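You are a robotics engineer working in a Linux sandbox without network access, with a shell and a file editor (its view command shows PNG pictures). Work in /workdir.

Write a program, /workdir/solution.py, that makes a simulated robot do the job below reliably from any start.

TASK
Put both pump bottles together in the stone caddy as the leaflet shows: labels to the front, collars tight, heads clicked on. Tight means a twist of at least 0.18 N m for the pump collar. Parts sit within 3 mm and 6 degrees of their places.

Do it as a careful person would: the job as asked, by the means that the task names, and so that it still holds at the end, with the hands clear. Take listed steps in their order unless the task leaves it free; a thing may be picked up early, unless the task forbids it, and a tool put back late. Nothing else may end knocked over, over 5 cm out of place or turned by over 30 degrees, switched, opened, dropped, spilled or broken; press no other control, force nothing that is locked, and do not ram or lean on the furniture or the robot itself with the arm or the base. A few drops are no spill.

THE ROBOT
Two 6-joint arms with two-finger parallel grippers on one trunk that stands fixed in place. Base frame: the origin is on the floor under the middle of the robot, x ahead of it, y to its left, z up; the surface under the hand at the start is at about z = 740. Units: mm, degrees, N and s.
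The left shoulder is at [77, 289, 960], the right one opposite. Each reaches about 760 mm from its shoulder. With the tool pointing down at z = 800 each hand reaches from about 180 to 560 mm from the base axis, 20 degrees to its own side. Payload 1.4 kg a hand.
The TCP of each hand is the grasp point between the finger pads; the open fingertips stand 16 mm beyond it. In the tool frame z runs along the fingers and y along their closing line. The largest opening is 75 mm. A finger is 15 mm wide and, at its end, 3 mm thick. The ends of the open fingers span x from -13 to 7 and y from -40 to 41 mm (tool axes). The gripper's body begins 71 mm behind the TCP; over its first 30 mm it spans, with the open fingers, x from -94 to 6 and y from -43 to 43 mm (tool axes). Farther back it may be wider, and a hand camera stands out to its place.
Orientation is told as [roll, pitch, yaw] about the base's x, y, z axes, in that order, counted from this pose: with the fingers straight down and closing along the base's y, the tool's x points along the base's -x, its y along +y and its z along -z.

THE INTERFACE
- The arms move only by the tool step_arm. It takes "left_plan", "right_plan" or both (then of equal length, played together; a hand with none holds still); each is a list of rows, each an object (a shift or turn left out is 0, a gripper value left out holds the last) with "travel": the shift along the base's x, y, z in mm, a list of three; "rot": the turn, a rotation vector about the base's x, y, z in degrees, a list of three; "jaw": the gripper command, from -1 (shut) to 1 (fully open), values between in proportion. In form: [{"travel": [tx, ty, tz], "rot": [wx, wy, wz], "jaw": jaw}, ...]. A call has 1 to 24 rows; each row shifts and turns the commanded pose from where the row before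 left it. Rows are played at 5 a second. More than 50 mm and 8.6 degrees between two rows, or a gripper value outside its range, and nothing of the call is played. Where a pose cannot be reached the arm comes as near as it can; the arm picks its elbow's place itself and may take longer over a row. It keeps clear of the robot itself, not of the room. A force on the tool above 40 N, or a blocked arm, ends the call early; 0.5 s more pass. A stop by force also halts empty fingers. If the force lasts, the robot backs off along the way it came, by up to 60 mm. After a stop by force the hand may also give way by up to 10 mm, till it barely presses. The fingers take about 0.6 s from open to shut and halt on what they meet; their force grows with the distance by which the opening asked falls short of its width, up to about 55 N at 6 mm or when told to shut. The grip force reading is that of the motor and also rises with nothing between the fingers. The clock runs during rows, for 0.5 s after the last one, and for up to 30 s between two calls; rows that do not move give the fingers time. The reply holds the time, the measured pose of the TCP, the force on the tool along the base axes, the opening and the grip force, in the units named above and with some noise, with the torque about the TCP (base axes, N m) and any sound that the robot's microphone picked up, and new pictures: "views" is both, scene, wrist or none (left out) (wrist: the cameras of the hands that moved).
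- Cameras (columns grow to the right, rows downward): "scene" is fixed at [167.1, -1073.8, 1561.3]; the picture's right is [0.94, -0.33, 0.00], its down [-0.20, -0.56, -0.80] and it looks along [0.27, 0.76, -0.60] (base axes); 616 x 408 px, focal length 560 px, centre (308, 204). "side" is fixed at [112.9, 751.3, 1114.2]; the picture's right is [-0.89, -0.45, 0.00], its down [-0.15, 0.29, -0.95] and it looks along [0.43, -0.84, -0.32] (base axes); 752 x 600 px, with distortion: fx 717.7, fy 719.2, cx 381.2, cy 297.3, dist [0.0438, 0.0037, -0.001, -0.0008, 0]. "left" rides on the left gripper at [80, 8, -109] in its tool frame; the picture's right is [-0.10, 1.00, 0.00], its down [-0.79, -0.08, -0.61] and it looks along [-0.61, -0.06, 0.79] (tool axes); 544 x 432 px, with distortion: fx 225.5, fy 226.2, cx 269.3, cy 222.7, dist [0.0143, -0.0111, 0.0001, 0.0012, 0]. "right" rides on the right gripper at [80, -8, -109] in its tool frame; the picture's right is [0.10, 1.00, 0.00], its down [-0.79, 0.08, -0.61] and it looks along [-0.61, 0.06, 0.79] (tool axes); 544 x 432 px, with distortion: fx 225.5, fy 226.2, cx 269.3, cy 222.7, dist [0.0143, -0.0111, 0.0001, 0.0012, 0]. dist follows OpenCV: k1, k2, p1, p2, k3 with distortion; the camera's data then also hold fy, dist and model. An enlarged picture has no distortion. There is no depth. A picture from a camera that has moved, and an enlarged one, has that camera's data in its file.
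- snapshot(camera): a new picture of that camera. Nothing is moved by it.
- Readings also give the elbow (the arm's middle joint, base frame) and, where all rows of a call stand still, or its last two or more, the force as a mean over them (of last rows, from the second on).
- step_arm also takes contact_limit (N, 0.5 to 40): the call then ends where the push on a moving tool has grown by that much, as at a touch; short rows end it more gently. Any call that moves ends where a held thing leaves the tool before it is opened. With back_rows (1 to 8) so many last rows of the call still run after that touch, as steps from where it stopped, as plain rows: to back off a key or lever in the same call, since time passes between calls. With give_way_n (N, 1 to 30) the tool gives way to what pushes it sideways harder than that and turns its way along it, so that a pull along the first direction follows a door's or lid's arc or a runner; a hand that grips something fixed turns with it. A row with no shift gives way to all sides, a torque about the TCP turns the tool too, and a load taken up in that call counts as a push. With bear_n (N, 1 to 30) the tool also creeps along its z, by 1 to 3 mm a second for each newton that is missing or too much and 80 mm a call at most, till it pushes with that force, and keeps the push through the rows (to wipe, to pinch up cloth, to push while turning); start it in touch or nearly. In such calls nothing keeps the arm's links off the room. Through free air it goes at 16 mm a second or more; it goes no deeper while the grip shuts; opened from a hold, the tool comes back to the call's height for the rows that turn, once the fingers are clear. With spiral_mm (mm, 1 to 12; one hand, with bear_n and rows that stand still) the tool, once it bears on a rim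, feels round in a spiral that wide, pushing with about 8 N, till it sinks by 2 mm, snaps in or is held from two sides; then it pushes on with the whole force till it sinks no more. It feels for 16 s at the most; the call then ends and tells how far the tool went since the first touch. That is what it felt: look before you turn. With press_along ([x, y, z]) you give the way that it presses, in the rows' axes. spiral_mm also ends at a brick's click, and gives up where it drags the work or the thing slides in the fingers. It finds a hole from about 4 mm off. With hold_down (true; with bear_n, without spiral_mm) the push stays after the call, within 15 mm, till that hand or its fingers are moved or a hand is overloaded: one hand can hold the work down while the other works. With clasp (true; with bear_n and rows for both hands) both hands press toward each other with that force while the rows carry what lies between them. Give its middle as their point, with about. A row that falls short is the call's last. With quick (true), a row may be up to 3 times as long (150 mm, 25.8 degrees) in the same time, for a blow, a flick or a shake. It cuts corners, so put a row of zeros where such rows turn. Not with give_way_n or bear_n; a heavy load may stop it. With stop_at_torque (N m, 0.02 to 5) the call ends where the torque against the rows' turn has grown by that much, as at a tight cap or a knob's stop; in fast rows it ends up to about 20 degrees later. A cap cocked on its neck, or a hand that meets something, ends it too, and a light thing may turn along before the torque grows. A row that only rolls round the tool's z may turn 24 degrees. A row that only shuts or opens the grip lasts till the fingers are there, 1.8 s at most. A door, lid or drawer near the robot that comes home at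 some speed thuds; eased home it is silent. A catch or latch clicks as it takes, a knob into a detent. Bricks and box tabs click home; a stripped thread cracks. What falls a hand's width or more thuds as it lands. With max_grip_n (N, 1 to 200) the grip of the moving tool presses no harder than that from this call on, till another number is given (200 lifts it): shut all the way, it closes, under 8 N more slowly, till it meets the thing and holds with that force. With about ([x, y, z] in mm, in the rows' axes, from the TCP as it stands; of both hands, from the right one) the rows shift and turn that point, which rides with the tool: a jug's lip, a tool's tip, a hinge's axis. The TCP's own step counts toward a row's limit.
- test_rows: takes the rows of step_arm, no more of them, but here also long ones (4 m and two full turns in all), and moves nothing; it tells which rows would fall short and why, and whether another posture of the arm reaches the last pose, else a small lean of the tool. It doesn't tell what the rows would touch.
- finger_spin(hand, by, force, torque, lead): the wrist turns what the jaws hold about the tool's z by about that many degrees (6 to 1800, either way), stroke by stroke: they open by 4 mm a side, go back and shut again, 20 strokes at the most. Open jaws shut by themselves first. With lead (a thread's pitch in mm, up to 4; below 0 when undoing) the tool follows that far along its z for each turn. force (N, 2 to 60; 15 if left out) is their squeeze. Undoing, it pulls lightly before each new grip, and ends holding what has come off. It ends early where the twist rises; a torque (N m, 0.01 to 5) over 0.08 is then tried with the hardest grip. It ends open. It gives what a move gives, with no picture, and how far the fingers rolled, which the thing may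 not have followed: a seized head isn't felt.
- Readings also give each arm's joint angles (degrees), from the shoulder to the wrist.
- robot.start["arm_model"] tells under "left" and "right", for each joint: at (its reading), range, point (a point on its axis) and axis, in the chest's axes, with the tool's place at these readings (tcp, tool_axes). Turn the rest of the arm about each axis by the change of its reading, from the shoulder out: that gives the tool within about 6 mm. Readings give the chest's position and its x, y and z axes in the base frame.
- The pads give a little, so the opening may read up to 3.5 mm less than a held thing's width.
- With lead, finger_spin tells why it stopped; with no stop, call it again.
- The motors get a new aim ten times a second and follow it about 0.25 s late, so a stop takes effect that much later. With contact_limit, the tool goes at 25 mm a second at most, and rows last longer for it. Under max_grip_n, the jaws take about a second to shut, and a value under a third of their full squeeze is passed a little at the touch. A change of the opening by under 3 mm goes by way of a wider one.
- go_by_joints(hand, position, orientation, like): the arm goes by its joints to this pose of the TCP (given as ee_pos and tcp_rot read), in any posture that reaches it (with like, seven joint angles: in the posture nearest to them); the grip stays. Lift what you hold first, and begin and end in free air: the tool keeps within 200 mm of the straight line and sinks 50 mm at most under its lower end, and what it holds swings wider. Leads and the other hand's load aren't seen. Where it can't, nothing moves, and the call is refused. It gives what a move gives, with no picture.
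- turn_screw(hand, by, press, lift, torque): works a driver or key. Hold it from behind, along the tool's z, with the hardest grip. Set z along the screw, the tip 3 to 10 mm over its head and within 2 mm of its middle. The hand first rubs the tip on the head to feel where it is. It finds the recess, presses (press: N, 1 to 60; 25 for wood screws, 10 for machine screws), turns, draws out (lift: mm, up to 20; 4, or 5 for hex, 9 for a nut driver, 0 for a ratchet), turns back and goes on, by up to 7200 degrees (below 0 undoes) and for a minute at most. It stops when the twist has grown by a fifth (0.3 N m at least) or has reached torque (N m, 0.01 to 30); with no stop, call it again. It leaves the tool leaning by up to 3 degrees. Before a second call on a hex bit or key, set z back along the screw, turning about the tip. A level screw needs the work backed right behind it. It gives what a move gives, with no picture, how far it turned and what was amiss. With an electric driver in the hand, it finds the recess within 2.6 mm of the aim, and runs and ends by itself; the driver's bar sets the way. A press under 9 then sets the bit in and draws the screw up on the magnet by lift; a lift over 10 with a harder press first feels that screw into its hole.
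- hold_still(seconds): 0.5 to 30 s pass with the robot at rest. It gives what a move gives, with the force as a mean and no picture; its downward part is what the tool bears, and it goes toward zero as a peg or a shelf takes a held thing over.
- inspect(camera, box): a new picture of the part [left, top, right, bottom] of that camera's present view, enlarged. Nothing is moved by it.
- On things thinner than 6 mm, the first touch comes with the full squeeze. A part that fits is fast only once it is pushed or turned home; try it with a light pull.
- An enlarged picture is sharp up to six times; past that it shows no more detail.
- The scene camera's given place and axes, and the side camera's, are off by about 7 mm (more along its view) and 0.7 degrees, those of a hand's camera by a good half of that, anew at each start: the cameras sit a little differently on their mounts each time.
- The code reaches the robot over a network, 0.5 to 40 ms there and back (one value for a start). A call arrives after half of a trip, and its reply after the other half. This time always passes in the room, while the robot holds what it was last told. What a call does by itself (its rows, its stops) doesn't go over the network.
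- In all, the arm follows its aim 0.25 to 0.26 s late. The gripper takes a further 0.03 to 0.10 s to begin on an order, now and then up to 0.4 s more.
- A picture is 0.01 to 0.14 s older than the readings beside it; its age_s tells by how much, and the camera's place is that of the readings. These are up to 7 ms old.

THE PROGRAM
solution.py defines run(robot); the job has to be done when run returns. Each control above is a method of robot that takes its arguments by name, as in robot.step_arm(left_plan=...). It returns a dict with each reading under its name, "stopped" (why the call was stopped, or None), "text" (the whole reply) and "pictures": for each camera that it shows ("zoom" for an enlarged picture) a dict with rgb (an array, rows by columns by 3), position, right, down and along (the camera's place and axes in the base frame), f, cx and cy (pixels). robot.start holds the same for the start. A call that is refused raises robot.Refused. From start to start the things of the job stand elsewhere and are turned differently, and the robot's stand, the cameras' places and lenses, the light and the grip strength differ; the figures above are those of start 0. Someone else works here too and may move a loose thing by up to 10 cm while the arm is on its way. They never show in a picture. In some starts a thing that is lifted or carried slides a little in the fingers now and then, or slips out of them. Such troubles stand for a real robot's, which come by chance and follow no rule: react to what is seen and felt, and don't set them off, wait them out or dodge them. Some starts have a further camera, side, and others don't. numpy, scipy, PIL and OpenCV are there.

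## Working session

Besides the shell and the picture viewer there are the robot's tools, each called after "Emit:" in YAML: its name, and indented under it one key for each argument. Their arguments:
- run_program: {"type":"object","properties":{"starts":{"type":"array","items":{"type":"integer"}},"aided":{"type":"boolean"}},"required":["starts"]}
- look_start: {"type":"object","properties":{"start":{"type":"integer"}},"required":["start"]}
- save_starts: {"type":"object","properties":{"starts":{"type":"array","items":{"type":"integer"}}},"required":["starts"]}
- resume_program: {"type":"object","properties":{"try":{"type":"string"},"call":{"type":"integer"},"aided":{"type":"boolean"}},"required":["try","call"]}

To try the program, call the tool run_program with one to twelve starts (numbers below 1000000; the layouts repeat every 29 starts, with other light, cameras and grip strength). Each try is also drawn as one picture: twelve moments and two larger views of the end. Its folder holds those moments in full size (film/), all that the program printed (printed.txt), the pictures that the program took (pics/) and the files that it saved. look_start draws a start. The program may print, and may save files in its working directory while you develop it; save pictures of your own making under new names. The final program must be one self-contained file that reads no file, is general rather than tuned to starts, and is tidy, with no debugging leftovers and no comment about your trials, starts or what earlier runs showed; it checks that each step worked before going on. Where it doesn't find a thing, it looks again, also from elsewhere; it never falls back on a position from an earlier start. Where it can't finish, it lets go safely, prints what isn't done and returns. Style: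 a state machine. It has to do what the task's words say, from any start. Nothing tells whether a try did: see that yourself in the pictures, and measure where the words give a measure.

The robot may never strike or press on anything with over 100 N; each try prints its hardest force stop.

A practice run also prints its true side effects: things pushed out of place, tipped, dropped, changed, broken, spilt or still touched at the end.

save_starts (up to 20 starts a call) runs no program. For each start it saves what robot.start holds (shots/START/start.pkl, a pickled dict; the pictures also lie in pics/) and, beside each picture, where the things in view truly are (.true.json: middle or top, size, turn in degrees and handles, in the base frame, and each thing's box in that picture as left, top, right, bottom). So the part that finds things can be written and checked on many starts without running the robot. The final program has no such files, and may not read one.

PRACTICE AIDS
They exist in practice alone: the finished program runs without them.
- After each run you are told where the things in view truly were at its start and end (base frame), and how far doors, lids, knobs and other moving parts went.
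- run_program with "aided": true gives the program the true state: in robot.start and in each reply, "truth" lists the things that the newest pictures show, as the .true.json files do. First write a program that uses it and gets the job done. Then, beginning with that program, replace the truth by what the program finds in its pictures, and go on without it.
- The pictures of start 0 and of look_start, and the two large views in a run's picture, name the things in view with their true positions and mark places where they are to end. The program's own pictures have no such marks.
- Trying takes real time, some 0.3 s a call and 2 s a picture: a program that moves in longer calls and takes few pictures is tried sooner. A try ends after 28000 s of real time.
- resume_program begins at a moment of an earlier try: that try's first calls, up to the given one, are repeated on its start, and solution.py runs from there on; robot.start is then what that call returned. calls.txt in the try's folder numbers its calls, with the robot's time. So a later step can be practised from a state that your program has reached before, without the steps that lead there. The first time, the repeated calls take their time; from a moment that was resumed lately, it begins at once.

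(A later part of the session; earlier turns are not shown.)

```bash
cd /workdir && cp -r src old/v8 && wc -l src/* && cat src/50_rig*
```

```text
   112 src/00_head.py
   242 src/10_shapes.py
   269 src/20_vision.py
    98 src/30_arm.py
   247 src/40_belief.py
   132 src/45_scene.py
   315 src/50_rig.py
   373 src/55_plan.py
   280 src/60_find.py
   559 src/70_job.py
  2627 total
# ---------------------------------------------------------------------------- moving and looking

ROW_TRAVEL, ROW_TURN, MAX_ROWS = 45.0, 8.2, 24
GREATEST_LAG = 11.0


class Setback(Exception):
    """A step did not go as planned."""


class Rig:
    """Talks to the robot, and keeps the scene up to date with its replies.

    Snapped tells whether a snap has been heard since the fingers last closed.
    """

    def __init__(self, robot, scene):
        self.robot, self.scene, self.reply, self.snapped = robot, scene, robot.start, False

    def take(self, reply):
        self.reply = reply
        self.snapped |= "snap" in str(reply.get("heard"))
        for arm in self.scene.arms:
            arm.follow(arm.reading(reply))
            arm.gap = reply[arm.name + "_finger_gap"]

    def play(self, arm, rows, **options):
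        """Plays the rows; returns why they were stopped, or None."""
        for first in range(0, len(rows), MAX_ROWS):
            self.take(self.robot.step_arm(**{arm.name + "_plan": rows[first:first + MAX_ROWS]}, **options))
            if self.reply["stopped"]:
                arm.aim = arm.joints
                break
        return self.reply["stopped"]

    def relax(self, arm):
        """Aims the arm at where it stands, so that it no longer strains against anything."""
        joints = arm.joints.clip(LOWEST + 1, HIGHEST - 1)
        tool = arm.shoulder @ forward(joints) @ inv(TOOL_DOWN)
        with contextlib.suppress(self.robot.Refused):
            self.take(self.robot.go_by_joints(
                hand=arm.name, position=tool[:3, 3].tolist(), like=list(self.reply[arm.name + "_joint angles"]),
                orientation=Rotation.from_matrix(tool[:3, :3]).as_euler("xyz", degrees=True).tolist()))
            arm.aim = joints

    @staticmethod
    def rows(postures, pace):
        """Rows along straight lines in joint space, starting and ending gently."""
        postures = np.array(postures)
        knots = np.arange(len(postures))

        def steps(at):
            tools = forward(np.stack([np.interp(at, knots, joint) for joint in postures.T], 1))
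            return np.diff(tools[:, :3, 3], axis=0), rotvec(tools[1:] @ inv(tools[:-1]))

        fine = np.linspace(0, knots[-1], 20 * knots[-1] + 1)
        travel, turn = steps(fine)
        time = np.r_[0, np.maximum(norm(travel, axis=1) / ROW_TRAVEL, norm(turn, axis=1) / ROW_TURN).cumsum()] / pace
        shares = np.ones(1) if time[-1] < 0.5 else np.r_[0.5, np.ones(math.ceil(time[-1]) - 1), 0.5]
        travel, turn = steps(np.interp(np.r_[0, shares.cumsum()] / shares.sum() * time[-1], time, fine))
        return [{"travel": a.tolist(), "rot": b.tolist()} for a, b in zip(travel, turn)]

    def drive(self, arm, postures, pace=1.0, gap=None, touching=False, **options):
        """Moves the aim through the postures. In free air, where the arm comes to rest shows where it is aiming."""
        rows = self.rows([arm.aim, *postures], pace)
        if gap is not None:
            rows[0]["jaw"] = self.jaw(gap)
        arm.aim = postures[-1]
        stopped = self.play(arm, rows, **options)
        if stopped and not (touching and options):
            raise Setback(f"the {arm.name} arm was stopped: {stopped}")
        if arm.held and arm.gap < EMPTY_GAP:
            raise Setback(f"the {arm.held.kind} has slipped from the fingers")
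        if arm.lag() > GREATEST_LAG and not touching:
            raise Setback(f"the {arm.name} hand was held back")
        if "out of reach" in self.reply["text"]:
            self.relax(arm)
        elif not touching:
            arm.aim = arm.aim + 0.4 * (arm.joints - arm.aim)
        return stopped

    def trace(self, arm, tools, force):
        """Moves the aim through tool poses that lie close together, one in each row, bearing down more and more."""
        postures = np.vstack([arm.aim, arm.joints_for(np.array(tools))])
        give = yielding(arm.joints, -force, apply(inv(arm.base.pose), arm.held.middle))
        postures += np.linspace(0, give, len(postures))
        arm.aim = postures[-1]
        stopped = self.play(arm, [row for pair in zip(postures, postures[1:]) for row in self.rows(pair, 1.0)])
        if stopped:
            raise Setback(f"the {arm.name} arm was stopped: {stopped}")

    def push(self, arm, joints, force, point):
        """Aims so far past a posture that the hand pushes upwards with this force at the point, and in no other way."""
        self.drive(arm, [joints + yielding(joints, force, apply(inv(arm.base.pose), point))], 0.1, touching=True)

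    def load(self, arm, weight, point):
        """Takes on a weight at the point, or gives it off; the arm then bends otherwise than its motors read."""
        self.push(arm, arm.aim, weight, point)
        arm.aim = arm.joints
        arm.wobble.loosen(4 * WOBBLE)

    @staticmethod
    def line(arm, goal):
        """Postures that take the tool straight to the goal."""
        start = arm.tool_at(arm.aim)
        step = unscrew(inv(start) @ goal)
        parts = np.linspace(0, 1, 2 + int(norm(step) / 12))[1:]
        return arm.joints_for(np.array([start @ screw(part * step) for part in parts]))

    def glide(self, arm, goal, pace=0.35, **options):
        postures = self.line(arm, goal)
        if arm.leeway(postures).min() < -2:
            raise Setback(f"the {arm.name} arm does not reach")
        return self.drive(arm, postures, pace, **options)

    def settle(self, arm, goal, tries=4):
        """Glides to the goal, and makes up for what the joints' friction holds back."""
        for _ in range(tries):
            if norm(unscrew(inv(arm.tool.pose) @ goal)) > 1.0:
                self.glide(arm, goal)

    def rise(self, arm, height, pace=0.4):
        """Upwards into free air, as far as the arm reaches."""
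        postures = self.line(arm, aloft(arm.tool.pose, height))
        postures = postures[np.minimum.accumulate(arm.leeway(postures)) > min(-0.5, arm.leeway(arm.joints))]
        if len(postures):
            self.drive(arm, postures, pace, touching=True)
            if arm.lag() > GREATEST_LAG:
                self.relax(arm)
            arm.aim = arm.joints

    @staticmethod
    def jaw(gap):
        return float(np.clip(2 * gap / FULL_GAP - 1, -1, 1))

    def grip(self, arm, force):
        arm.squeezing, self.snapped = True, False
        self.play(arm, [{"jaw": -1.0}], max_grip_n=force)

    def open(self, arm, gap):
        self.play(arm, [{"jaw": self.jaw(gap)}])
        arm.squeezing = False

    def picture(self, camera, points=None, margin=0.0):
        """A new picture, enlarged around the points if any are given; None if they are out of view."""
        if points is None:
            data = self.robot.snapshot(camera=camera.name)["pictures"][camera.name]
        else:
            local = apply(inv(camera.pose), points)
            local = local[local[:, 2] > 30]
            if not len(local):
                return None
            pixels = camera.f * local[:, :2] / local[:, 2:] + camera.centre
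            low, high = np.maximum(pixels.min(0), 0), np.minimum(pixels.max(0), camera.size)
            if (high <= low).any():
                return None
            wanted = high - low + 2 * margin * camera.f / local[:, 2].mean()
            size = camera.size * np.clip((wanted / camera.size).max(), 1 / 6, 1)
            corner = np.clip((low + high - size) / 2, 0, camera.size - size)
            frame = np.round(np.r_[corner, corner + size]).astype(int).tolist()
            data = self.robot.inspect(camera=camera.name, box=frame)["pictures"]["zoom"]
        for arm in self.scene.arms:
            if camera is arm.camera:
                arm.follow(camera_pose(data) @ inv(arm.mount))
        return Picture(camera, data)


def verdict(verdicts):
    """True if any picture shows the thing, else False if any shows that it is not there, else None."""
    return max(verdicts, key=[None, False, True].index, default=None)


class Eyes:
    """Measures where things are whose place is roughly known."""

    def __init__(self, rig, scene):
        self.rig, self.scene, self.belief = rig, scene, scene.belief

    def fit(self, picture, frame, shape, hidden):
        placed = self.belief.between(picture.camera, frame)[0]
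        middle = apply(placed, shape.middle)
        along_view = carried(inv(pose(swing(UP, middle), middle)) @ placed)
        across, deep = 0.1 + 0.0002 * norm(middle), 0.006 * norm(middle)
        floor = along_view @ variances((across, across, deep, 0.5, 0.5, 0.2)) @ along_view.T
        fit = Fit(picture, shape, placed, self.belief.spread(picture.camera, frame) + floor, hidden).best()
        fit.absorb = lambda: self.belief.absorb(picture.camera, frame, fit.step, fit.information, floor)
        return fit

    def find_fingers(self, arm, picture):
        """Learns how the camera sits on its hand from the outline of the fingers."""
        shape = Shape(finger_pieces(-1, arm.gap) + finger_pieces(1, arm.gap), DARK)
        mount = arm.camera.local
        fit = self.fit(picture, arm.tool, shape,
                       lambda points, _: GRIPPER_SHAPE.hides(mount[:3, 3], apply(mount, points)))
        if fit.match > 0.55:
            fit.absorb()
        return fit.match > 0.55

    def trial(self, picture, thing):
        hidden = self.scene.occlusion(picture.camera, thing.kind, thing.middle, [thing])
        return self.fit(picture, thing, thing.shape, hidden)

    def find_spout(self, picture, head, fit):
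        """The round body of a head fits at any turn, so the head is turned to where its spout is clearly seen."""
        if fit.share < 0.5 or not 0.4 < fit.match < 0.93 or fit.spout() > 0.12:
            return fit
        best = max(fit.spun(), key=Fit.spout)
        if best.spout() < max(fit.spout(), 0) + 0.08 or best.match < max(fit.match + 0.06, 0.8):
            return fit
        head.turn_frame(best.phase + best.step[5])
        head.loosen((0, 0, 0, 0, 0, 5))
        return self.trial(picture, head)

    def sight(self, picture, thing):
        """True if the thing is seen about where it should be, False if it is not, None if the picture does not tell."""
        fit = self.trial(picture, thing)
        if thing.kind == "head" and not any(thing is arm.held for arm in self.scene.arms):
            fit = self.find_spout(picture, thing, fit)
        doubt = self.doubt(picture.camera, thing)
        if fit.share < 0.2:
            if fit.share > 0.08 and fit.match > 0.8 and fit.surprise < 6 and doubt < 2:
                fit.absorb()
            return None
        if fit.match < 0.45 or fit.surprise > 30:
            return False
        if fit.match < (thing.shape.sure if doubt < 8.5 else thing.shape.clear):
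            return None
        fit.absorb()
        return True

    def doubt(self, camera, thing):
        """The greatest standard deviation of the thing's middle across the camera's line of sight."""
        sight = apply(inv(thing.pose), camera.pose[:3, 3]) - thing.shape.middle
        carry = carried(pose(swing(UP, sight), thing.shape.middle))[:2]
        return math.sqrt(np.linalg.eigvalsh(carry @ self.belief.spread(camera, thing) @ carry.T)[-1])

    def in_view(self, camera, thing):
        """The points of the thing's outline that the camera should see, and their share of the whole."""
        placed = inv(camera.pose) @ thing.pose
        points, _, outer = thing.shape.contour(inv(placed)[:3, 3], 80)
        local = apply(placed, points[outer])
        pixels = camera.f * local[:, :2] / np.maximum(local[:, 2:], 1) + camera.centre
        seen = (local[:, 2] > 30) & (pixels > 0).all(1) & (pixels < camera.size).all(1)
        seen[seen] = ~self.scene.occlusion(camera, thing.kind, thing.middle, [thing])(local[seen])
        return apply(camera.pose, local[seen]), seen.sum() / max(len(seen), 1)

    def close_up(self, camera, things, least=0.15):
        """An enlarged picture of those of the things of which enough is in view, or None."""
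        views = [(thing, *self.in_view(camera, thing)) for thing in things]
        shown = [(thing, points) for thing, points, share in views if share > least]
        if not shown:
            return None
        return self.rig.picture(camera, np.vstack([points for _, points in shown]),
                                5 + 3 * max(self.doubt(camera, thing) for thing, _ in shown))

    def look(self, camera, *things, also=()):
        """One enlarged picture of the things, with a verdict on each; the others are measured if they show."""
        picture = self.close_up(camera, things)
        if not picture:
            return [None] * len(things)
        for thing in also:
            self.sight(picture, thing)
        return [self.sight(picture, thing) for thing in things]

    def gauge(self, cameras, thing, socket, heights, guides):
        """Puts a part at that of the heights in the socket at which it is seen best, and gives the verdict on it.

        The first height is the one that is expected. The guides are things nearby that show where the socket is.
        Against a picture that shows the place empty, only a clear sight counts.
        """
        turn = spin(Z, heading((inv(socket.pose) @ thing.pose)[:3, X]))
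        span = np.vstack([apply(socket.pose @ shift(z=z), thing.shape.points) for z in heights])
        span = span[span[:, 2] > span[:, 2].max() - 130]
        pictures = list(filter(None, (self.rig.picture(camera, span, 10) for camera in cameras)))
        for picture, guide in itertools.product(pictures, guides):
            self.sight(picture, guide)

        def evidence(height):
            thing.put(socket, shift(z=height) @ turn, (0.7, 0.7, 1.3, 1.5, 1.5, 3))
            fits = [self.trial(picture, thing) for picture in pictures]
            return 0.2 * (height == heights[0]) + sum(fit.match - thing.shape.sure + 0.05 - 0.01 * fit.surprise
                                                      for fit in fits if fit.share > 0.2)

        if evidence(heights[0]) < 0.6:
            evidence(max(heights, key=evidence))
        verdicts = [self.sight(picture, thing) for picture in pictures]
        if False not in verdicts:
            return verdict(verdicts)
        return any(self.trial(picture, thing).match > thing.shape.clear
                   for picture in itertools.compress(pictures, verdicts))

    def find_held(self, arm):
        """Measures how the held thing sits in the fingers, where it may have slid or swung; False if it is gone."""
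        thing, pad = arm.held, shift(*PAD)
        thing.loosen((1.5, 0.3, 1.5, 0.5, 4, 0.5), arm.tool.pose @ pad)
        seen = self.look(arm.camera, thing)[0]
        if seen:
            return True
        thing.loosen((5, 1, 5, 4, 8, 4), arm.tool.pose @ pad)
        believed = thing.local
        swung = {degrees: pad @ spin(Y, degrees) @ inv(pad) @ believed for degrees in range(-105, 106, 15)}
        picture = self.rig.picture(arm.camera, np.vstack([apply(arm.tool.pose @ local, thing.shape.points)
                                                          for local in swung.values()]), 10)

        def match(degrees):
            thing.local = swung[degrees]
            fit = self.trial(picture, thing)
            return fit.match * min(fit.share / 0.4, 1) - abs(degrees) / 1000 - 0.1 * bool(degrees)

        if picture and match(max(swung, key=match)) > 0.6 and self.sight(picture, thing):
            return True
        thing.local = believed
        return seen is None
```

```bash
cd /workdir && cat src/55_plan* && cat src/45_scene*
```

```text
# ---------------------------------------------------------------------------- planning

# A way to hold a thing: the height and the width at which it is gripped, the squeeze, how far the fingertips reach
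# past that point, how much wider the fingers open, and how far the closing line may turn away from its x axis.
# A rough hold closes level, however the thing lies, at y in its frame; it only serves to get it out of a corner.
Hold = namedtuple("Hold", "height width force depth room skew rough y", defaults=[8, 14, 90, False, 0])
BOTTLE_HOLDS = [Hold(103.5, 34, 55), Hold(102, 34, 55, 5, 10), Hold(102, 34, 55, 8, 34, rough=True)]

# The first hold is the usual one, the others are for tight places. The stand is taken by its two holes.
HOLDS = {
    "amber": BOTTLE_HOLDS,
    "green": BOTTLE_HOLDS,
    "barrel": [Hold(96, 32.4, 50), Hold(96, 32.4, 50, 5, 10), Hold(76, 26.1, 50, 5, 10), Hold(46, 5.7, 50, 6, 12),
               Hold(25, 5.7, 50, 5, 12), Hold(9, 5.7, 50, 4, 12), Hold(12, 5.7, 50, 3, 24, rough=True),
               Hold(82, 26.1, 50, 8, 36, rough=True)],
    "spring": [Hold(22, 16.8, 10), Hold(22, 16.8, 10, 5, 10), Hold(23.5, 16.8, 10, 3.5, 10),
               Hold(13, 16.8, 4, 6, 22, rough=True)],
    "piston": [Hold(35, 11.2, 25), Hold(42, 11.2, 25, 6, 10), Hold(5, 19.3, 25, 6, 10),
               Hold(24, 11.2, 15, 5, 48, rough=True)],
    "collar": [Hold(13, 41.4, 30), Hold(13, 41.4, 30, 5, 10), Hold(13, 41.4, 20, 8, 18, rough=True)],
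    "head": [Hold(18, 34, 55, 8, 14, 30), Hold(18, 34, 55, 8, 10, 45), Hold(14, 34, 55, 7, 10, 45),
             Hold(14, 34, 20, 8, 16, rough=True), Hold(15, 34, 20, 8, 36, rough=True, y=-9)],
    "stand": [Hold(75, 50.5, 200, 8, 16.5, 0)],
}

# Heights of a part's foot above that of its bottle: when it is clear of what it goes into, when it meets the
# narrowest place on its way, when it is let go, and when it has come to rest. Then what it goes into, counted
# from the caddy up. A piston with no spring under it sinks to SUNK_HEIGHT.
Fitting = namedtuple("Fitting", "clear gate release seat host")
FITTINGS = {
    "amber": Fitting(24, 24, 0, 0, 0),
    "green": Fitting(24, 24, 0, 0, 0),
    "barrel": Fitting(108, 48, 25, 14, 1),
    "spring": Fitting(120, 120, 110, 82, 2),
    "piston": Fitting(120, 120, 109, 108, 2),
    "collar": Fitting(156, 131, 101.5, 101.5, 4),
    "head": Fitting(156, 156, 152, 144.6, 4),
}
SUNK_HEIGHT = 82.0
TOPPLING = {"head": [(0.55, -0.835, 0), (-0.55, -0.835, 0)]}  # set down on its spout, a head falls on its side
FACING = BOTTLES + ("head",)
GRIP_TURNS, GRIP_LEANS = np.meshgrid(np.arange(0, 360, 6.0), np.r_[-156:157:6, 56, 58, 63], indexing="ij")
HOVER, SKIM = 40.0, 15.0
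TRAVEL_ROOM = 28.0
JOINT_LEVERS = np.array([8.0, 8, 6, 4, 3, 2])
EASY, AWKWARD = 6.0, 9.0
HANDY_PLACES = [(380, -300), (380, 300), (330, 0), (460, -400), (460, 380), (440, -540)]

# Grips are tool poses in the thing's frame. A final move takes the thing to its place in a bottle or the caddy.
Picks = namedtuple("Picks", "arm hold grips costs")
Move = namedtuple("Move", "cost arm thing hold grip goal final")


@functools.lru_cache
def approaches(depth):
    """The closing line crosses the z axis at each turn, and the fingers lean about that line."""
    pad = shift(depth - FINGER_FRONT - 0.5, 0, depth - FINGER[0, 0])
    return spin(Z, GRIP_TURNS + 90) @ TOOL_DOWN @ spin(Y, -GRIP_LEANS) @ pad


def grips(hold, placed):
    return shift(0, hold.y, hold.height) @ (inv(pose(placed)) if hold.rough else np.eye(4)) @ approaches(hold.depth)


def poor_view(grip):
    """The cost of how badly the hand's camera sees the foot of a thing in this grip."""
    lean = np.degrees(np.arctan2(-grip[..., Z, X], -grip[..., Z, Z]))
    return ((lean - 20) / 50) ** 2 + 4 * np.exp(-((lean + 33) / 18) ** 2)


def shortfall(value, comfortable, least):
    """A cost that rises from nothing at a comfortable value to one at the least that will do."""
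    return np.where(value < least, np.inf, (np.maximum(comfortable - value, 0) / (comfortable - least)) ** 2)


def cheapest(moves):
    return min((move for move in moves if move and np.isfinite(move.cost)), key=lambda move: move.cost, default=None)


class Planner:
    """Chooses grips, places and ways.

    Table holds two corners of the part of it that may be used. Unrest adds chance to the costs, so that a grip
    that failed is not tried over and over.
    """

    def __init__(self, scene):
        self.scene, self.random = scene, np.random.default_rng(0)
        self.table, self.unrest = None, 0.0

    def strain(self, arm, tools, lift, gap, obstacles):
        """How near the arm comes to its limits and to obstacles at each tool pose and above it.

        An open fingertip may brush the table, which the soft arm gives way to.
        """
        joints = arm.joints_for(np.array([aloft(tools, height) for height in (0, lift / 2, lift)]))
        tips = place_balls(tools, hand_balls(round(gap))[:TIP_BALLS])
        cost = 4 * shortfall(arm.leeway(joints).min(0), 20, 2)
        cost += 3 * shortfall((tips[..., 2] - tips[..., 3]).min(-1) - TABLE, 4, -3.5)
        able = np.isfinite(cost)
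        if able.any():
            balls = arm.balls(joints[:, able], gap)
            cost[able] += shortfall(self.scene.distances(balls[..., :TIP_BALLS, :], obstacles, 0).min((0, 2)), 5, 0.5)
            cost[able] += 4 * shortfall(self.scene.distances(balls[..., TIP_BALLS:, :], obstacles).min((0, 2)), 10, 1)
        return cost

    def screening(self, cameras, target, obstacles):
        """From nothing to one, how much the obstacles hide the target from a camera at each of these poses."""
        line = np.linspace(target, cameras[..., :3, 3], 16, axis=-2)
        room = self.scene.distances(np.concatenate([line, 0 * line[..., :1]], -1), obstacles, 0).min(-1)
        return np.clip(0.4 - room / 16, 0, 1)

    def grip_costs(self, arm, thing, hold, placed, obstacles, lift=HOVER):
        tools = placed @ grips(hold, placed)
        allowed = (abs(wrap(2 * GRIP_TURNS)) <= 2 * hold.skew) & (tools[..., Z, Z] < 0.3)
        cost, itself = np.where(allowed, 0, np.inf), [(placed, thing.blocks)]
        if thing.kind == "stand":
            cost, itself = cost + 8 * shortfall(28 - abs(GRIP_LEANS - 21), 22, 0), []
        cost[allowed] += self.strain(arm, tools[allowed], lift, hold.width + hold.room, obstacles + itself)
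        able = np.isfinite(cost)
        cameras = np.array([aloft(tools[able], height) for height in (0, HOVER)]) @ arm.camera.local
        cost[able] += 1.5 * self.screening(cameras, apply(placed, [0, 0, hold.height]), obstacles).sum(0)
        for waves in (GRIP_LEANS / 20, 4 * GRIP_TURNS * DEG):
            cost += self.unrest * (1 + np.sin(waves + self.random.uniform(0, 2 * math.pi))) / 2
        return cost + 4 * tools[..., Z, Y] ** 2 + (wrap(2 * GRIP_TURNS) / 80) ** 2 * (hold.skew < 90)

    def picks(self, thing, placed, obstacles, holds):
        """The grips that can take the thing from a pose; of a round thing, only the best at each lean."""
        found = []
        for arm, hold in itertools.product(self.scene.arms, holds):
            cost = self.grip_costs(arm, thing, hold, placed, obstacles)
            cost += 1.5 * math.sqrt(HOLDS[thing.kind].index(hold)) + EASY * hold.rough
            keep = np.isfinite(cost) & ((cost == cost.min(0)) | (thing.kind in FACING))
            if keep.any():
                found.append(Picks(arm, hold, grips(hold, placed)[keep], cost[keep]))
        return found

    def all_picks(self, thing, ignore=None):
        return self.picks(thing, thing.pose, self.scene.obstacles([thing, ignore]), HOLDS[thing.kind])

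    def is_awkward(self, thing):
        """Whether the thing would be hard to take once the bottles are in the way."""
        usual = self.picks(thing, thing.pose, self.scene.lasting(), HOLDS[thing.kind][:1])
        return all(picks.costs.min() > 4 for picks in usual)

    def fitting(self, thing, picks, socket):
        """The best way to take the part to its place with one of these grips."""
        fitting = FITTINGS[thing.kind]
        goals = socket @ spin(Z, np.arange(0, 360, 360 if thing.kind in FACING else 10))
        lowered = goals @ shift(z=fitting.release)
        cost = picks.costs + poor_view(picks.grips) + self.strain(
            picks.arm, lowered[:, None] @ picks.grips, fitting.clear - fitting.release + 18,
            picks.hold.width + picks.hold.room, self.scene.obstacles([thing]))
        goal, grip = np.unravel_index(cost.argmin(), cost.shape)
        return Move(cost[goal, grip], picks.arm, thing, picks.hold, picks.grips[grip], goals[goal], True)

    def putting(self, thing, picks, goal):
        """The best way to put the thing down at the goal with one of these grips.

        The stand is heavy for its grip, so its way should be short and close to the table.
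        """
        arm, hold, all_grips, cost = picks
        cost = cost + self.strain(arm, goal @ all_grips, HOVER, hold.width + hold.room, self.scene.obstacles([thing]))
        grip = all_grips[cost.argmin()]
        if thing.kind == "stand" and cost.min() < np.inf:
            cost += norm(unscrew(inv(goal) @ thing.pose)) / 200 + EASY * (self.skim(arm, thing, grip, goal) is None)
        return Move(cost.min(), arm, thing, hold, grip, goal, False)

    def skim(self, arm, thing, grip, goal):
        """Postures that take a thing straight to the goal just above the table; None if that way is not free."""
        start, end = (placed @ shift(*thing.shape.middle) for placed in (thing.pose, goal))
        middles = [start @ screw(part * unscrew(inv(start) @ end)) for part in np.linspace(0, 1, 16)]
        way = np.array([resting(thing.kind, middle, middle[:3, 3], TABLE + SKIM) for middle in middles])
        obstacles = self.scene.obstacles([thing])
        room = self.scene.distances(place_balls(way, thing.balls), obstacles, 0).min(1)
        able = self.strain(arm, way @ grip, 0, FULL_GAP, obstacles).max() < np.inf
        return arm.joints_for(way @ grip) if able and room.min() > min(10, room[0] - 1, room[-1] - 1) else None

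    def free_places(self, thing, attitude, keep_off):
        """Poses on the table, in several parts of it and at several turns, with room around them."""
        (near, right), (_, left) = self.table
        wishes = HANDY_PLACES + [thing.middle[:2]] * (thing.kind == "stand")
        spots = box(np.arange(near, max(601, wishes[-1][0]), 20), np.arange(right, left, 20), [0])
        obstacles = self.scene.obstacles([thing]) + self.scene.lasting() + keep_off
        for turn in range(0, 360, 30):
            placed = resting(thing.kind, spin(Z, turn) @ attitude, np.zeros(2))
            points = spots[:, None] + apply(placed, thing.balls[:, :3])
            room = np.min([block_distance(apply(inv(frame), points), block) - thing.balls[:, 3]
                           for frame, blocks in obstacles for block in blocks], axis=(0, 2))
            cramped = 200 * shortfall(room, 60, 12) + 100 * shortfall(points[..., 0].min(1) - near, 40, 0)
            if np.isfinite(cramped).any():
                for spot in {np.argmin(cramped + norm(spots[:, :2] - wish, axis=1)) for wish in wishes}:
                    yield shift(*spots[spot]) @ placed

    def detour(self, thing, all_picks, socket, keep_off=()):
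        """The best way to put the thing down where it can be gripped anew, and taken on to the socket if given.

        Where it cannot be taken on at once, it is best put where the next grip can come nearest to its top.
        A bottle whose label is not yet found is stood up.
        """
        present, attitude = thing.settled()
        downs = RESTS[thing.kind] + TOPPLING.get(thing.kind, [])
        attitudes = [attitude] + [pose(swing(unit(down), -UP)) for down in downs if down[Z] < present[Z]]
        moves = [cheapest(self.putting(thing, picks, goal) for picks in all_picks)
                 for attitude in (attitudes if thing.is_read or socket is None else attitudes[-1:])
                 for goal in self.free_places(thing, attitude, list(keep_off))]
        best, obstacles = None, self.scene.obstacles([thing]) + self.scene.lasting()
        for move in sorted(filter(None, moves), key=lambda each: each.cost):
            if socket is None:
                return move
            if best and move.cost + 2.5 > best.cost:
                break
            following = self.picks(thing, move.goal, obstacles, HOLDS[thing.kind][:3 if move.goal[Z, Z] < -0.9 else 1])
            onward = cheapest(self.fitting(thing, picks, socket) for picks in following)
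            regrips = [(picks.costs + angle(picks.grips[:, :3, Z], -UP) / 5).min() for picks in following]
            rest = onward.cost + 1.5 if onward else min(regrips, default=50) + 2 * AWKWARD
            best = cheapest([best, move._replace(cost=move.cost + rest)])
        return best

    def onward(self, thing, all_picks, socket, due):
        """The best move with one of these grips: straight to the socket if the part is due and that is easy."""
        direct = cheapest(self.fitting(thing, picks, socket) for picks in all_picks
                          if due and thing.is_read and not picks.hold.rough)
        return direct if direct and direct.cost < EASY else cheapest([direct, self.detour(thing, all_picks, socket)])

    def clearing(self, thing, blocker):
        """The best way to move another thing out of the way, with the cost of the grip that this allows."""
        freed = self.all_picks(thing, blocker)
        if not freed:
            return None
        arm, hold, all_grips, costs = min(freed, key=lambda picks: picks.costs.min())
        balls = arm.balls(arm.joints_for(thing.pose @ all_grips[costs.argmin()]), hold.width + hold.room)
        keep_off = [(shift(*ball[:3]), [post(ball[3], -ball[3], ball[3])]) for ball in balls if ball[3] > 11]
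        move = self.detour(blocker, self.all_picks(blocker), None, keep_off)
        return move and move._replace(cost=costs.min() + 0.2 * move.cost + (blocker.kind == "stand"))

    def plan(self, thing, socket, due):
        """The next move that gets a loose part on its way."""
        picks = self.all_picks(thing)
        least = min((each.costs.min() for each in picks), default=np.inf)
        if least > EASY:
            clearing = cheapest(self.clearing(thing, other) for other in self.scene.loose()
                                if other is not thing and norm(other.middle - thing.middle) < 280)
            if clearing and clearing.cost + 2 < least:
                return clearing._replace(cost=clearing.cost + AWKWARD)
        return self.onward(thing, picks, socket, due)

    def replan(self, move, socket):
        """The best move for the held thing as it sits in the fingers; at the worst it is put down as it hangs."""
        _, arm, thing, hold, _, goal, final = move
        picks = Picks(arm, hold, inv(thing.local)[None], np.zeros(1))
        if thing.kind == "stand":
            for tilt in (0, -4, 4, -8, 8, -12, 12) if goal is not None else ():
                attitude = spin(Z, heading(goal[:3, X])) @ spin(X, tilt)
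                move = self.putting(thing, picks, resting("stand", attitude, apply(goal, thing.shape.middle)))
                if move.cost < np.inf:
                    return move
            return self.detour(thing, [picks], None)
        return self.onward(thing, [picks], socket, final) or cheapest(
            self.putting(thing, picks, place) for place in self.free_places(thing, TOOL_DOWN @ thing.local, []))

    def stroke(self, thing, placed):
        """The arm and the grips, in their order, for the longest easy clockwise turn of a thing about its axis.

        With them come the numbers of those grips that are best entered and left from above.
        """
        best, obstacles = (0, None, None), self.scene.obstacles([thing])
        hold, count = HOLDS[thing.kind][0], len(GRIP_TURNS)
        for arm in self.scene.arms:
            cost = self.grip_costs(arm, thing, hold, placed, obstacles, 10)
            entering = self.grip_costs(arm, thing, hold, placed, obstacles, 70)
            for first, lean in np.argwhere(cost < EASY):
                turns = (first - np.arange(count)) % count
                worst = np.maximum.accumulate(cost[turns, lean])
                worth = np.arange(count) * np.maximum.accumulate(entering[turns, lean] < np.inf) / (
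                    1 + (worst / 4) ** 2 + ((GRIP_LEANS[0, lean] - 15) / 60) ** 2)
                if worth.max() > best[0]:
                    turns = turns[:worth.argmax() + 1]
                    entries = np.flatnonzero(entering[turns, lean] < entering[turns, lean].min() + 1.5)
                    best = (worth.max(), arm, grips(hold, placed)[turns, lean], entries)
        if not best[0]:
            raise Setback(f"no hand can turn the {thing.kind}")
        return best[1:]

    def lookout(self, candidates, target, normal):
        """Of arms with postures and their costs, the best free one that sees a point on a face with this normal."""
        options, obstacles = [], self.scene.obstacles()
        screens = self.scene.obstacles([thing for thing in self.scene.known() if norm(thing.middle - target) < 1])
        for arm, joints, cost in candidates:
            cameras = arm.tool_at(joints) @ arm.camera.local
            seen, rays = apply(inv(cameras), [target])[:, 0], cameras[:, :3, 3] - target
            cost += (angle(rays, normal) / 50) ** 2 + ((norm(rays, axis=1) - 260) / 150) ** 2
            cost += (angle(seen, (0, -0.4, 1)) / 20) ** 4 + shortfall(arm.leeway(joints), 20, 5)
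            best = np.argsort(cost)[:80]
            free = self.scene.distances(arm.balls(joints[best], FULL_GAP), obstacles, TABLE + 40).min(1) > 30
            cost = cost[best] + 20 * self.screening(cameras[best], target + 0.04 * rays[best], screens)
            options += [(each, arm, posture) for each, posture in zip(cost[free], joints[best][free])]
        best = min(options, key=lambda option: option[0], default=[np.inf])
        if best[0] == np.inf:
            raise Setback("there is no place to look from")
        return best[1:]

    def viewpoint(self, target, normal=UP):
        """An arm and a posture, anywhere, from which to look at the target."""
        candidates = []
        for arm in self.scene.arms:
            joints = self.random.uniform((-50, -30, 30, 110, -60, -90), (50, 70, 140, 220, 60, 90), (4000, 6))
            joints[:, 0] += heading(target - SHOULDER[arm.name])
            joints[:, 3] -= joints[:, 1] + joints[:, 2]
            candidates.append((arm, joints, 0))
        return self.lookout(candidates, target, normal)

    def peek(self, arm, target):
        """A posture near the arm's present one from which to look at the target."""
        steps = self.random.normal(size=(4000, 6))
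        joints = arm.joints + steps * (8, 15, 20, 20, 20, 25)
        return self.lookout([(arm, joints, 0.3 * (steps ** 2).sum(1))], target, UP)[1]

    def route(self, arm, goal, gap):
        """Postures that lead to the goal clear of everything, by a road map whose edges are tested when needed."""
        cargo, other = arm.held, self.scene.other(arm)
        obstacles = self.scene.obstacles([cargo])
        neighbour = other.balls(other.joints, other.gap)
        neighbour = neighbour[neighbour[:, 3] > 11]
        ends = np.array([arm.joints, goal])

        def tilts(joints):
            return angle((arm.tool_at(joints) @ cargo.local)[..., :3, Z], UP)

        def room(joints):
            balls = arm.balls(joints, gap, cargo)
            big = balls[:, balls[0, :, 3] > 11][:, ::2, None]
            apart = (norm(big[..., :3] - neighbour[:, :3], axis=-1) - big[..., 3] - neighbour[:, 3]).min((1, 2))
            free = np.minimum(self.scene.distances(balls, obstacles).min(1), apart - 20)
            if cargo and cargo.kind not in PUMP_PARTS:
                free[tilts(joints) > tilts(ends).max() + 25] = -np.inf
            return free

        def is_free(joints):
            away = norm((joints[:, None] - ends) * JOINT_LEVERS, axis=2)
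            return room(joints) >= np.minimum(TRAVEL_ROOM, (end_room - 1 + 0.15 * away).min(1))

        end_room = room(ends)
        along = np.linspace(*ends, 5)
        tools = arm.tool_at(along)
        if cargo:
            upright = (tools @ cargo.local)[:, :3, Z]
            for tool, axis, wanted in zip(tools, upright, np.linspace(upright[0], upright[-1], 5)):
                tool[:3, :3] = swing(axis, wanted) @ tool[:3, :3]
        raised = arm.joints_for(np.array([shift(z=lift) @ tools for lift in (30, 70, 120, 180)])).reshape(-1, 6)
        scattered = self.random.normal(np.repeat(along, 16, 0) - (0, 15, 0, 0, 0, 0), (10, 15, 20, 20, 20, 20))
        nodes = np.vstack([raised, scattered, arm.rest])
        nodes = nodes[arm.leeway(nodes) > 1]
        nodes = np.vstack([ends, nodes[is_free(nodes)]])
        lengths = norm((nodes[:, None] - nodes) * JOINT_LEVERS, axis=2) + 60
        tested = set()
        for _ in range(400):
            following = dijkstra(lengths, indices=1, return_predecessors=True)[1]
            if following[0] < 0:
                break
            path = [0]
            while path[-1] != 1:
                path.append(following[path[-1]])
            for a, b in zip(path, path[1:]):
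                if (a, b) not in tested and not is_free(np.linspace(nodes[a], nodes[b], int(lengths[a, b] / 18))).all():
                    lengths[a, b] = lengths[b, a] = np.inf
                    break
                tested.add((a, b))
            else:
                return nodes[path[1:]]
        raise Setback(f"the {arm.name} arm has no free way")


# ---------------------------------------------------------------------------- the scene

BOTTLES = ("amber", "green")
PUMP_PARTS = ("barrel", "spring", "piston", "collar", "head")
DARK_KINDS = ("caddy", "collar", "head")
KIT = Counter(("leaflet", "caddy", "stand") + BOTTLES + 2 * PUMP_PARTS)
TRUNK = (np.eye(4), [Block(160, 500, 0, 0, 850)])
FINISHED_BOTTLE = BOTTLE_BLOCKS + [post(21, 96, 170)]
POCKET_FLOOR = 8.0
FULL_TRUST = 3


class Scene:
    """The arms, the cameras and the things, with what hides or blocks what."""

    def __init__(self, start):
        self.belief = belief = Belief()
        self.arms = [Arm(belief, name, start) for name in HANDS]
        self.fixed_cameras = [Camera(belief, None, camera_pose(data), (6, 6, 12, 0.6, 0.6, 0.6), name, data)
                              for name, data in start["pictures"].items() if name in ("scene", "side")]
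        self.things, self.stand_home = [], None
        self.pockets = {side: Frame(belief, None, shift(x=POCKET_X[side], z=POCKET_FLOOR), np.zeros(6))
                        for side in BOTTLES}

    def enlist(self, kind):
        self.things.append(Thing(self.belief, kind))
        return self.things[-1]

    def anchor(self):
        """Ties the pockets to the caddy, and notes where the stand belongs once it is found."""
        for pocket in self.pockets.values():
            pocket.parent = self.best("caddy") or pocket.parent
        stand = self.best("stand")
        if stand and stand.trust > 1 and not self.stand_home:
            self.stand_home = Frame(self.belief, stand, np.eye(4), np.zeros(6))
            self.stand_home.attach(None)

    def known(self, *kinds):
        """The things whose place is known, the most trusted first."""
        return sorted((thing for thing in self.things if thing.trust > 0 and (thing.kind in kinds or not kinds)),
                      key=lambda thing: -thing.trust)

    def best(self, kind):
        return next(iter(self.known(kind)), None)

    def unread(self):
        """The upright things whose lettered side is not yet known."""
        return [thing for thing in self.known()
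                if not thing.is_read and thing.pose[Z, Z] > 0.9 and thing is self.best(thing.kind)]

    def loose(self, *kinds):
        return [thing for thing in self.known(*kinds or ("stand",) + BOTTLES + PUMP_PARTS) if thing.parent is None]

    def lost(self, *kinds):
        return [thing for thing in self.things if thing.trust <= 0 and thing.kind in kinds]

    def missing(self):
        return KIT - Counter(thing.kind for thing in self.known())

    def stand_goal(self):
        """The pose to which the stand has to go back; None if it is there."""
        stand = self.best("stand")
        if not (stand and self.stand_home):
            return None
        home = self.stand_home.pose
        home = home @ spin(Z, 180 * (angle(home[:3, X], stand.pose[:3, X]) > 90))
        return home if norm(unscrew(inv(home) @ stand.pose)) > 22 else None

    def other(self, arm):
        return self.arms[arm is self.arms[0]]

    def occlusion(self, camera, kind, place, ignore):
        """A test of which points of a thing at this place, given in the camera's frame, cannot be made out.

        The outline of a dark thing is lost in front of other dark things as well as behind them.
        """
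        back = inv(camera.pose)
        middle = apply(back, place)
        dark = kind in DARK_KINDS
        covers = [(other.shape, other.pose, 1.0, dark and other.kind in DARK_KINDS)
                  for other in self.known() if other not in ignore]
        balls = np.zeros((0, 4))
        for arm in self.arms:
            covers += [(shape, placed, 1.0 if camera is arm.camera else 3.0, dark) for shape, placed in arm.outlines()]
            if camera is not arm.camera:
                covers.append((CAMERA_SHAPE, arm.tool.pose, 0.0, dark))
                balls = np.vstack([balls, place_balls(back, arm.link_balls(arm.joints))])
        near = []
        for shape, placed, grow, behind in covers:
            centre = apply(back @ placed, shape.middle)
            size = sum(math.asin(min(1, radius / norm(place))) for radius, place
                       in ((shape.radius, centre), (SHAPES[kind].radius + 20, middle)))
            if angle(centre, middle) * DEG < size:
                near.append((shape, inv(back @ placed), grow, 3 * behind))

        def hidden(points, outer=True):
            reach = np.clip(points @ balls[:, :3].T / (points * points).sum(1, keepdims=True), 0, 1)
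            result = (norm(reach[..., None] * points[:, None] - balls[:, :3], axis=2) < balls[:, 3]).any(1)
            for shape, into, grow, beyond in near:
                result |= shape.hides(into[:3, 3], apply(into, (1 + beyond * outer) * points), grow)
            return result

        return hidden

    def obstacles(self, ignore=()):
        return [TRUNK] + [(thing.pose, thing.blocks) for thing in self.known() if thing not in ignore]

    def lasting(self):
        """The obstacles that are there to stay, now or later."""
        reserved = [(pocket, FINISHED_BOTTLE) for pocket in self.pockets.values()]
        reserved += [(thing, thing.blocks) for thing in self.known("leaflet", "caddy")]
        reserved.append((self.stand_home, BLOCKS["stand"]))
        return [TRUNK] + [(frame.pose, blocks) for frame, blocks in reserved if frame]

    @staticmethod
    def distances(balls, obstacles, table=TABLE):
        """The distance of each ball to the table or the nearest obstacle, as far as that is under 40 mm."""
        flat = balls.reshape(-1, 4)
        points, radii = np.ascontiguousarray(flat[:, :3]), flat[:, 3]
        room = points[:, 2] - table - radii
        squares = (points * points).sum(1)
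        for placed, blocks in obstacles:
            size = max(norm([b.half_x, b.half_y + abs(b.y), max(b.top, -b.foot)]) for b in blocks)
            origin = placed[:3, 3]
            near = np.flatnonzero(squares - 2 * points @ origin + origin @ origin < (size + 40 + radii) ** 2)
            if len(near):
                local = apply(inv(placed), points[near])
                for block in blocks:
                    room[near] = np.minimum(room[near], block_distance(local, block) - radii[near])
        return room.reshape(balls.shape[:-1])
```

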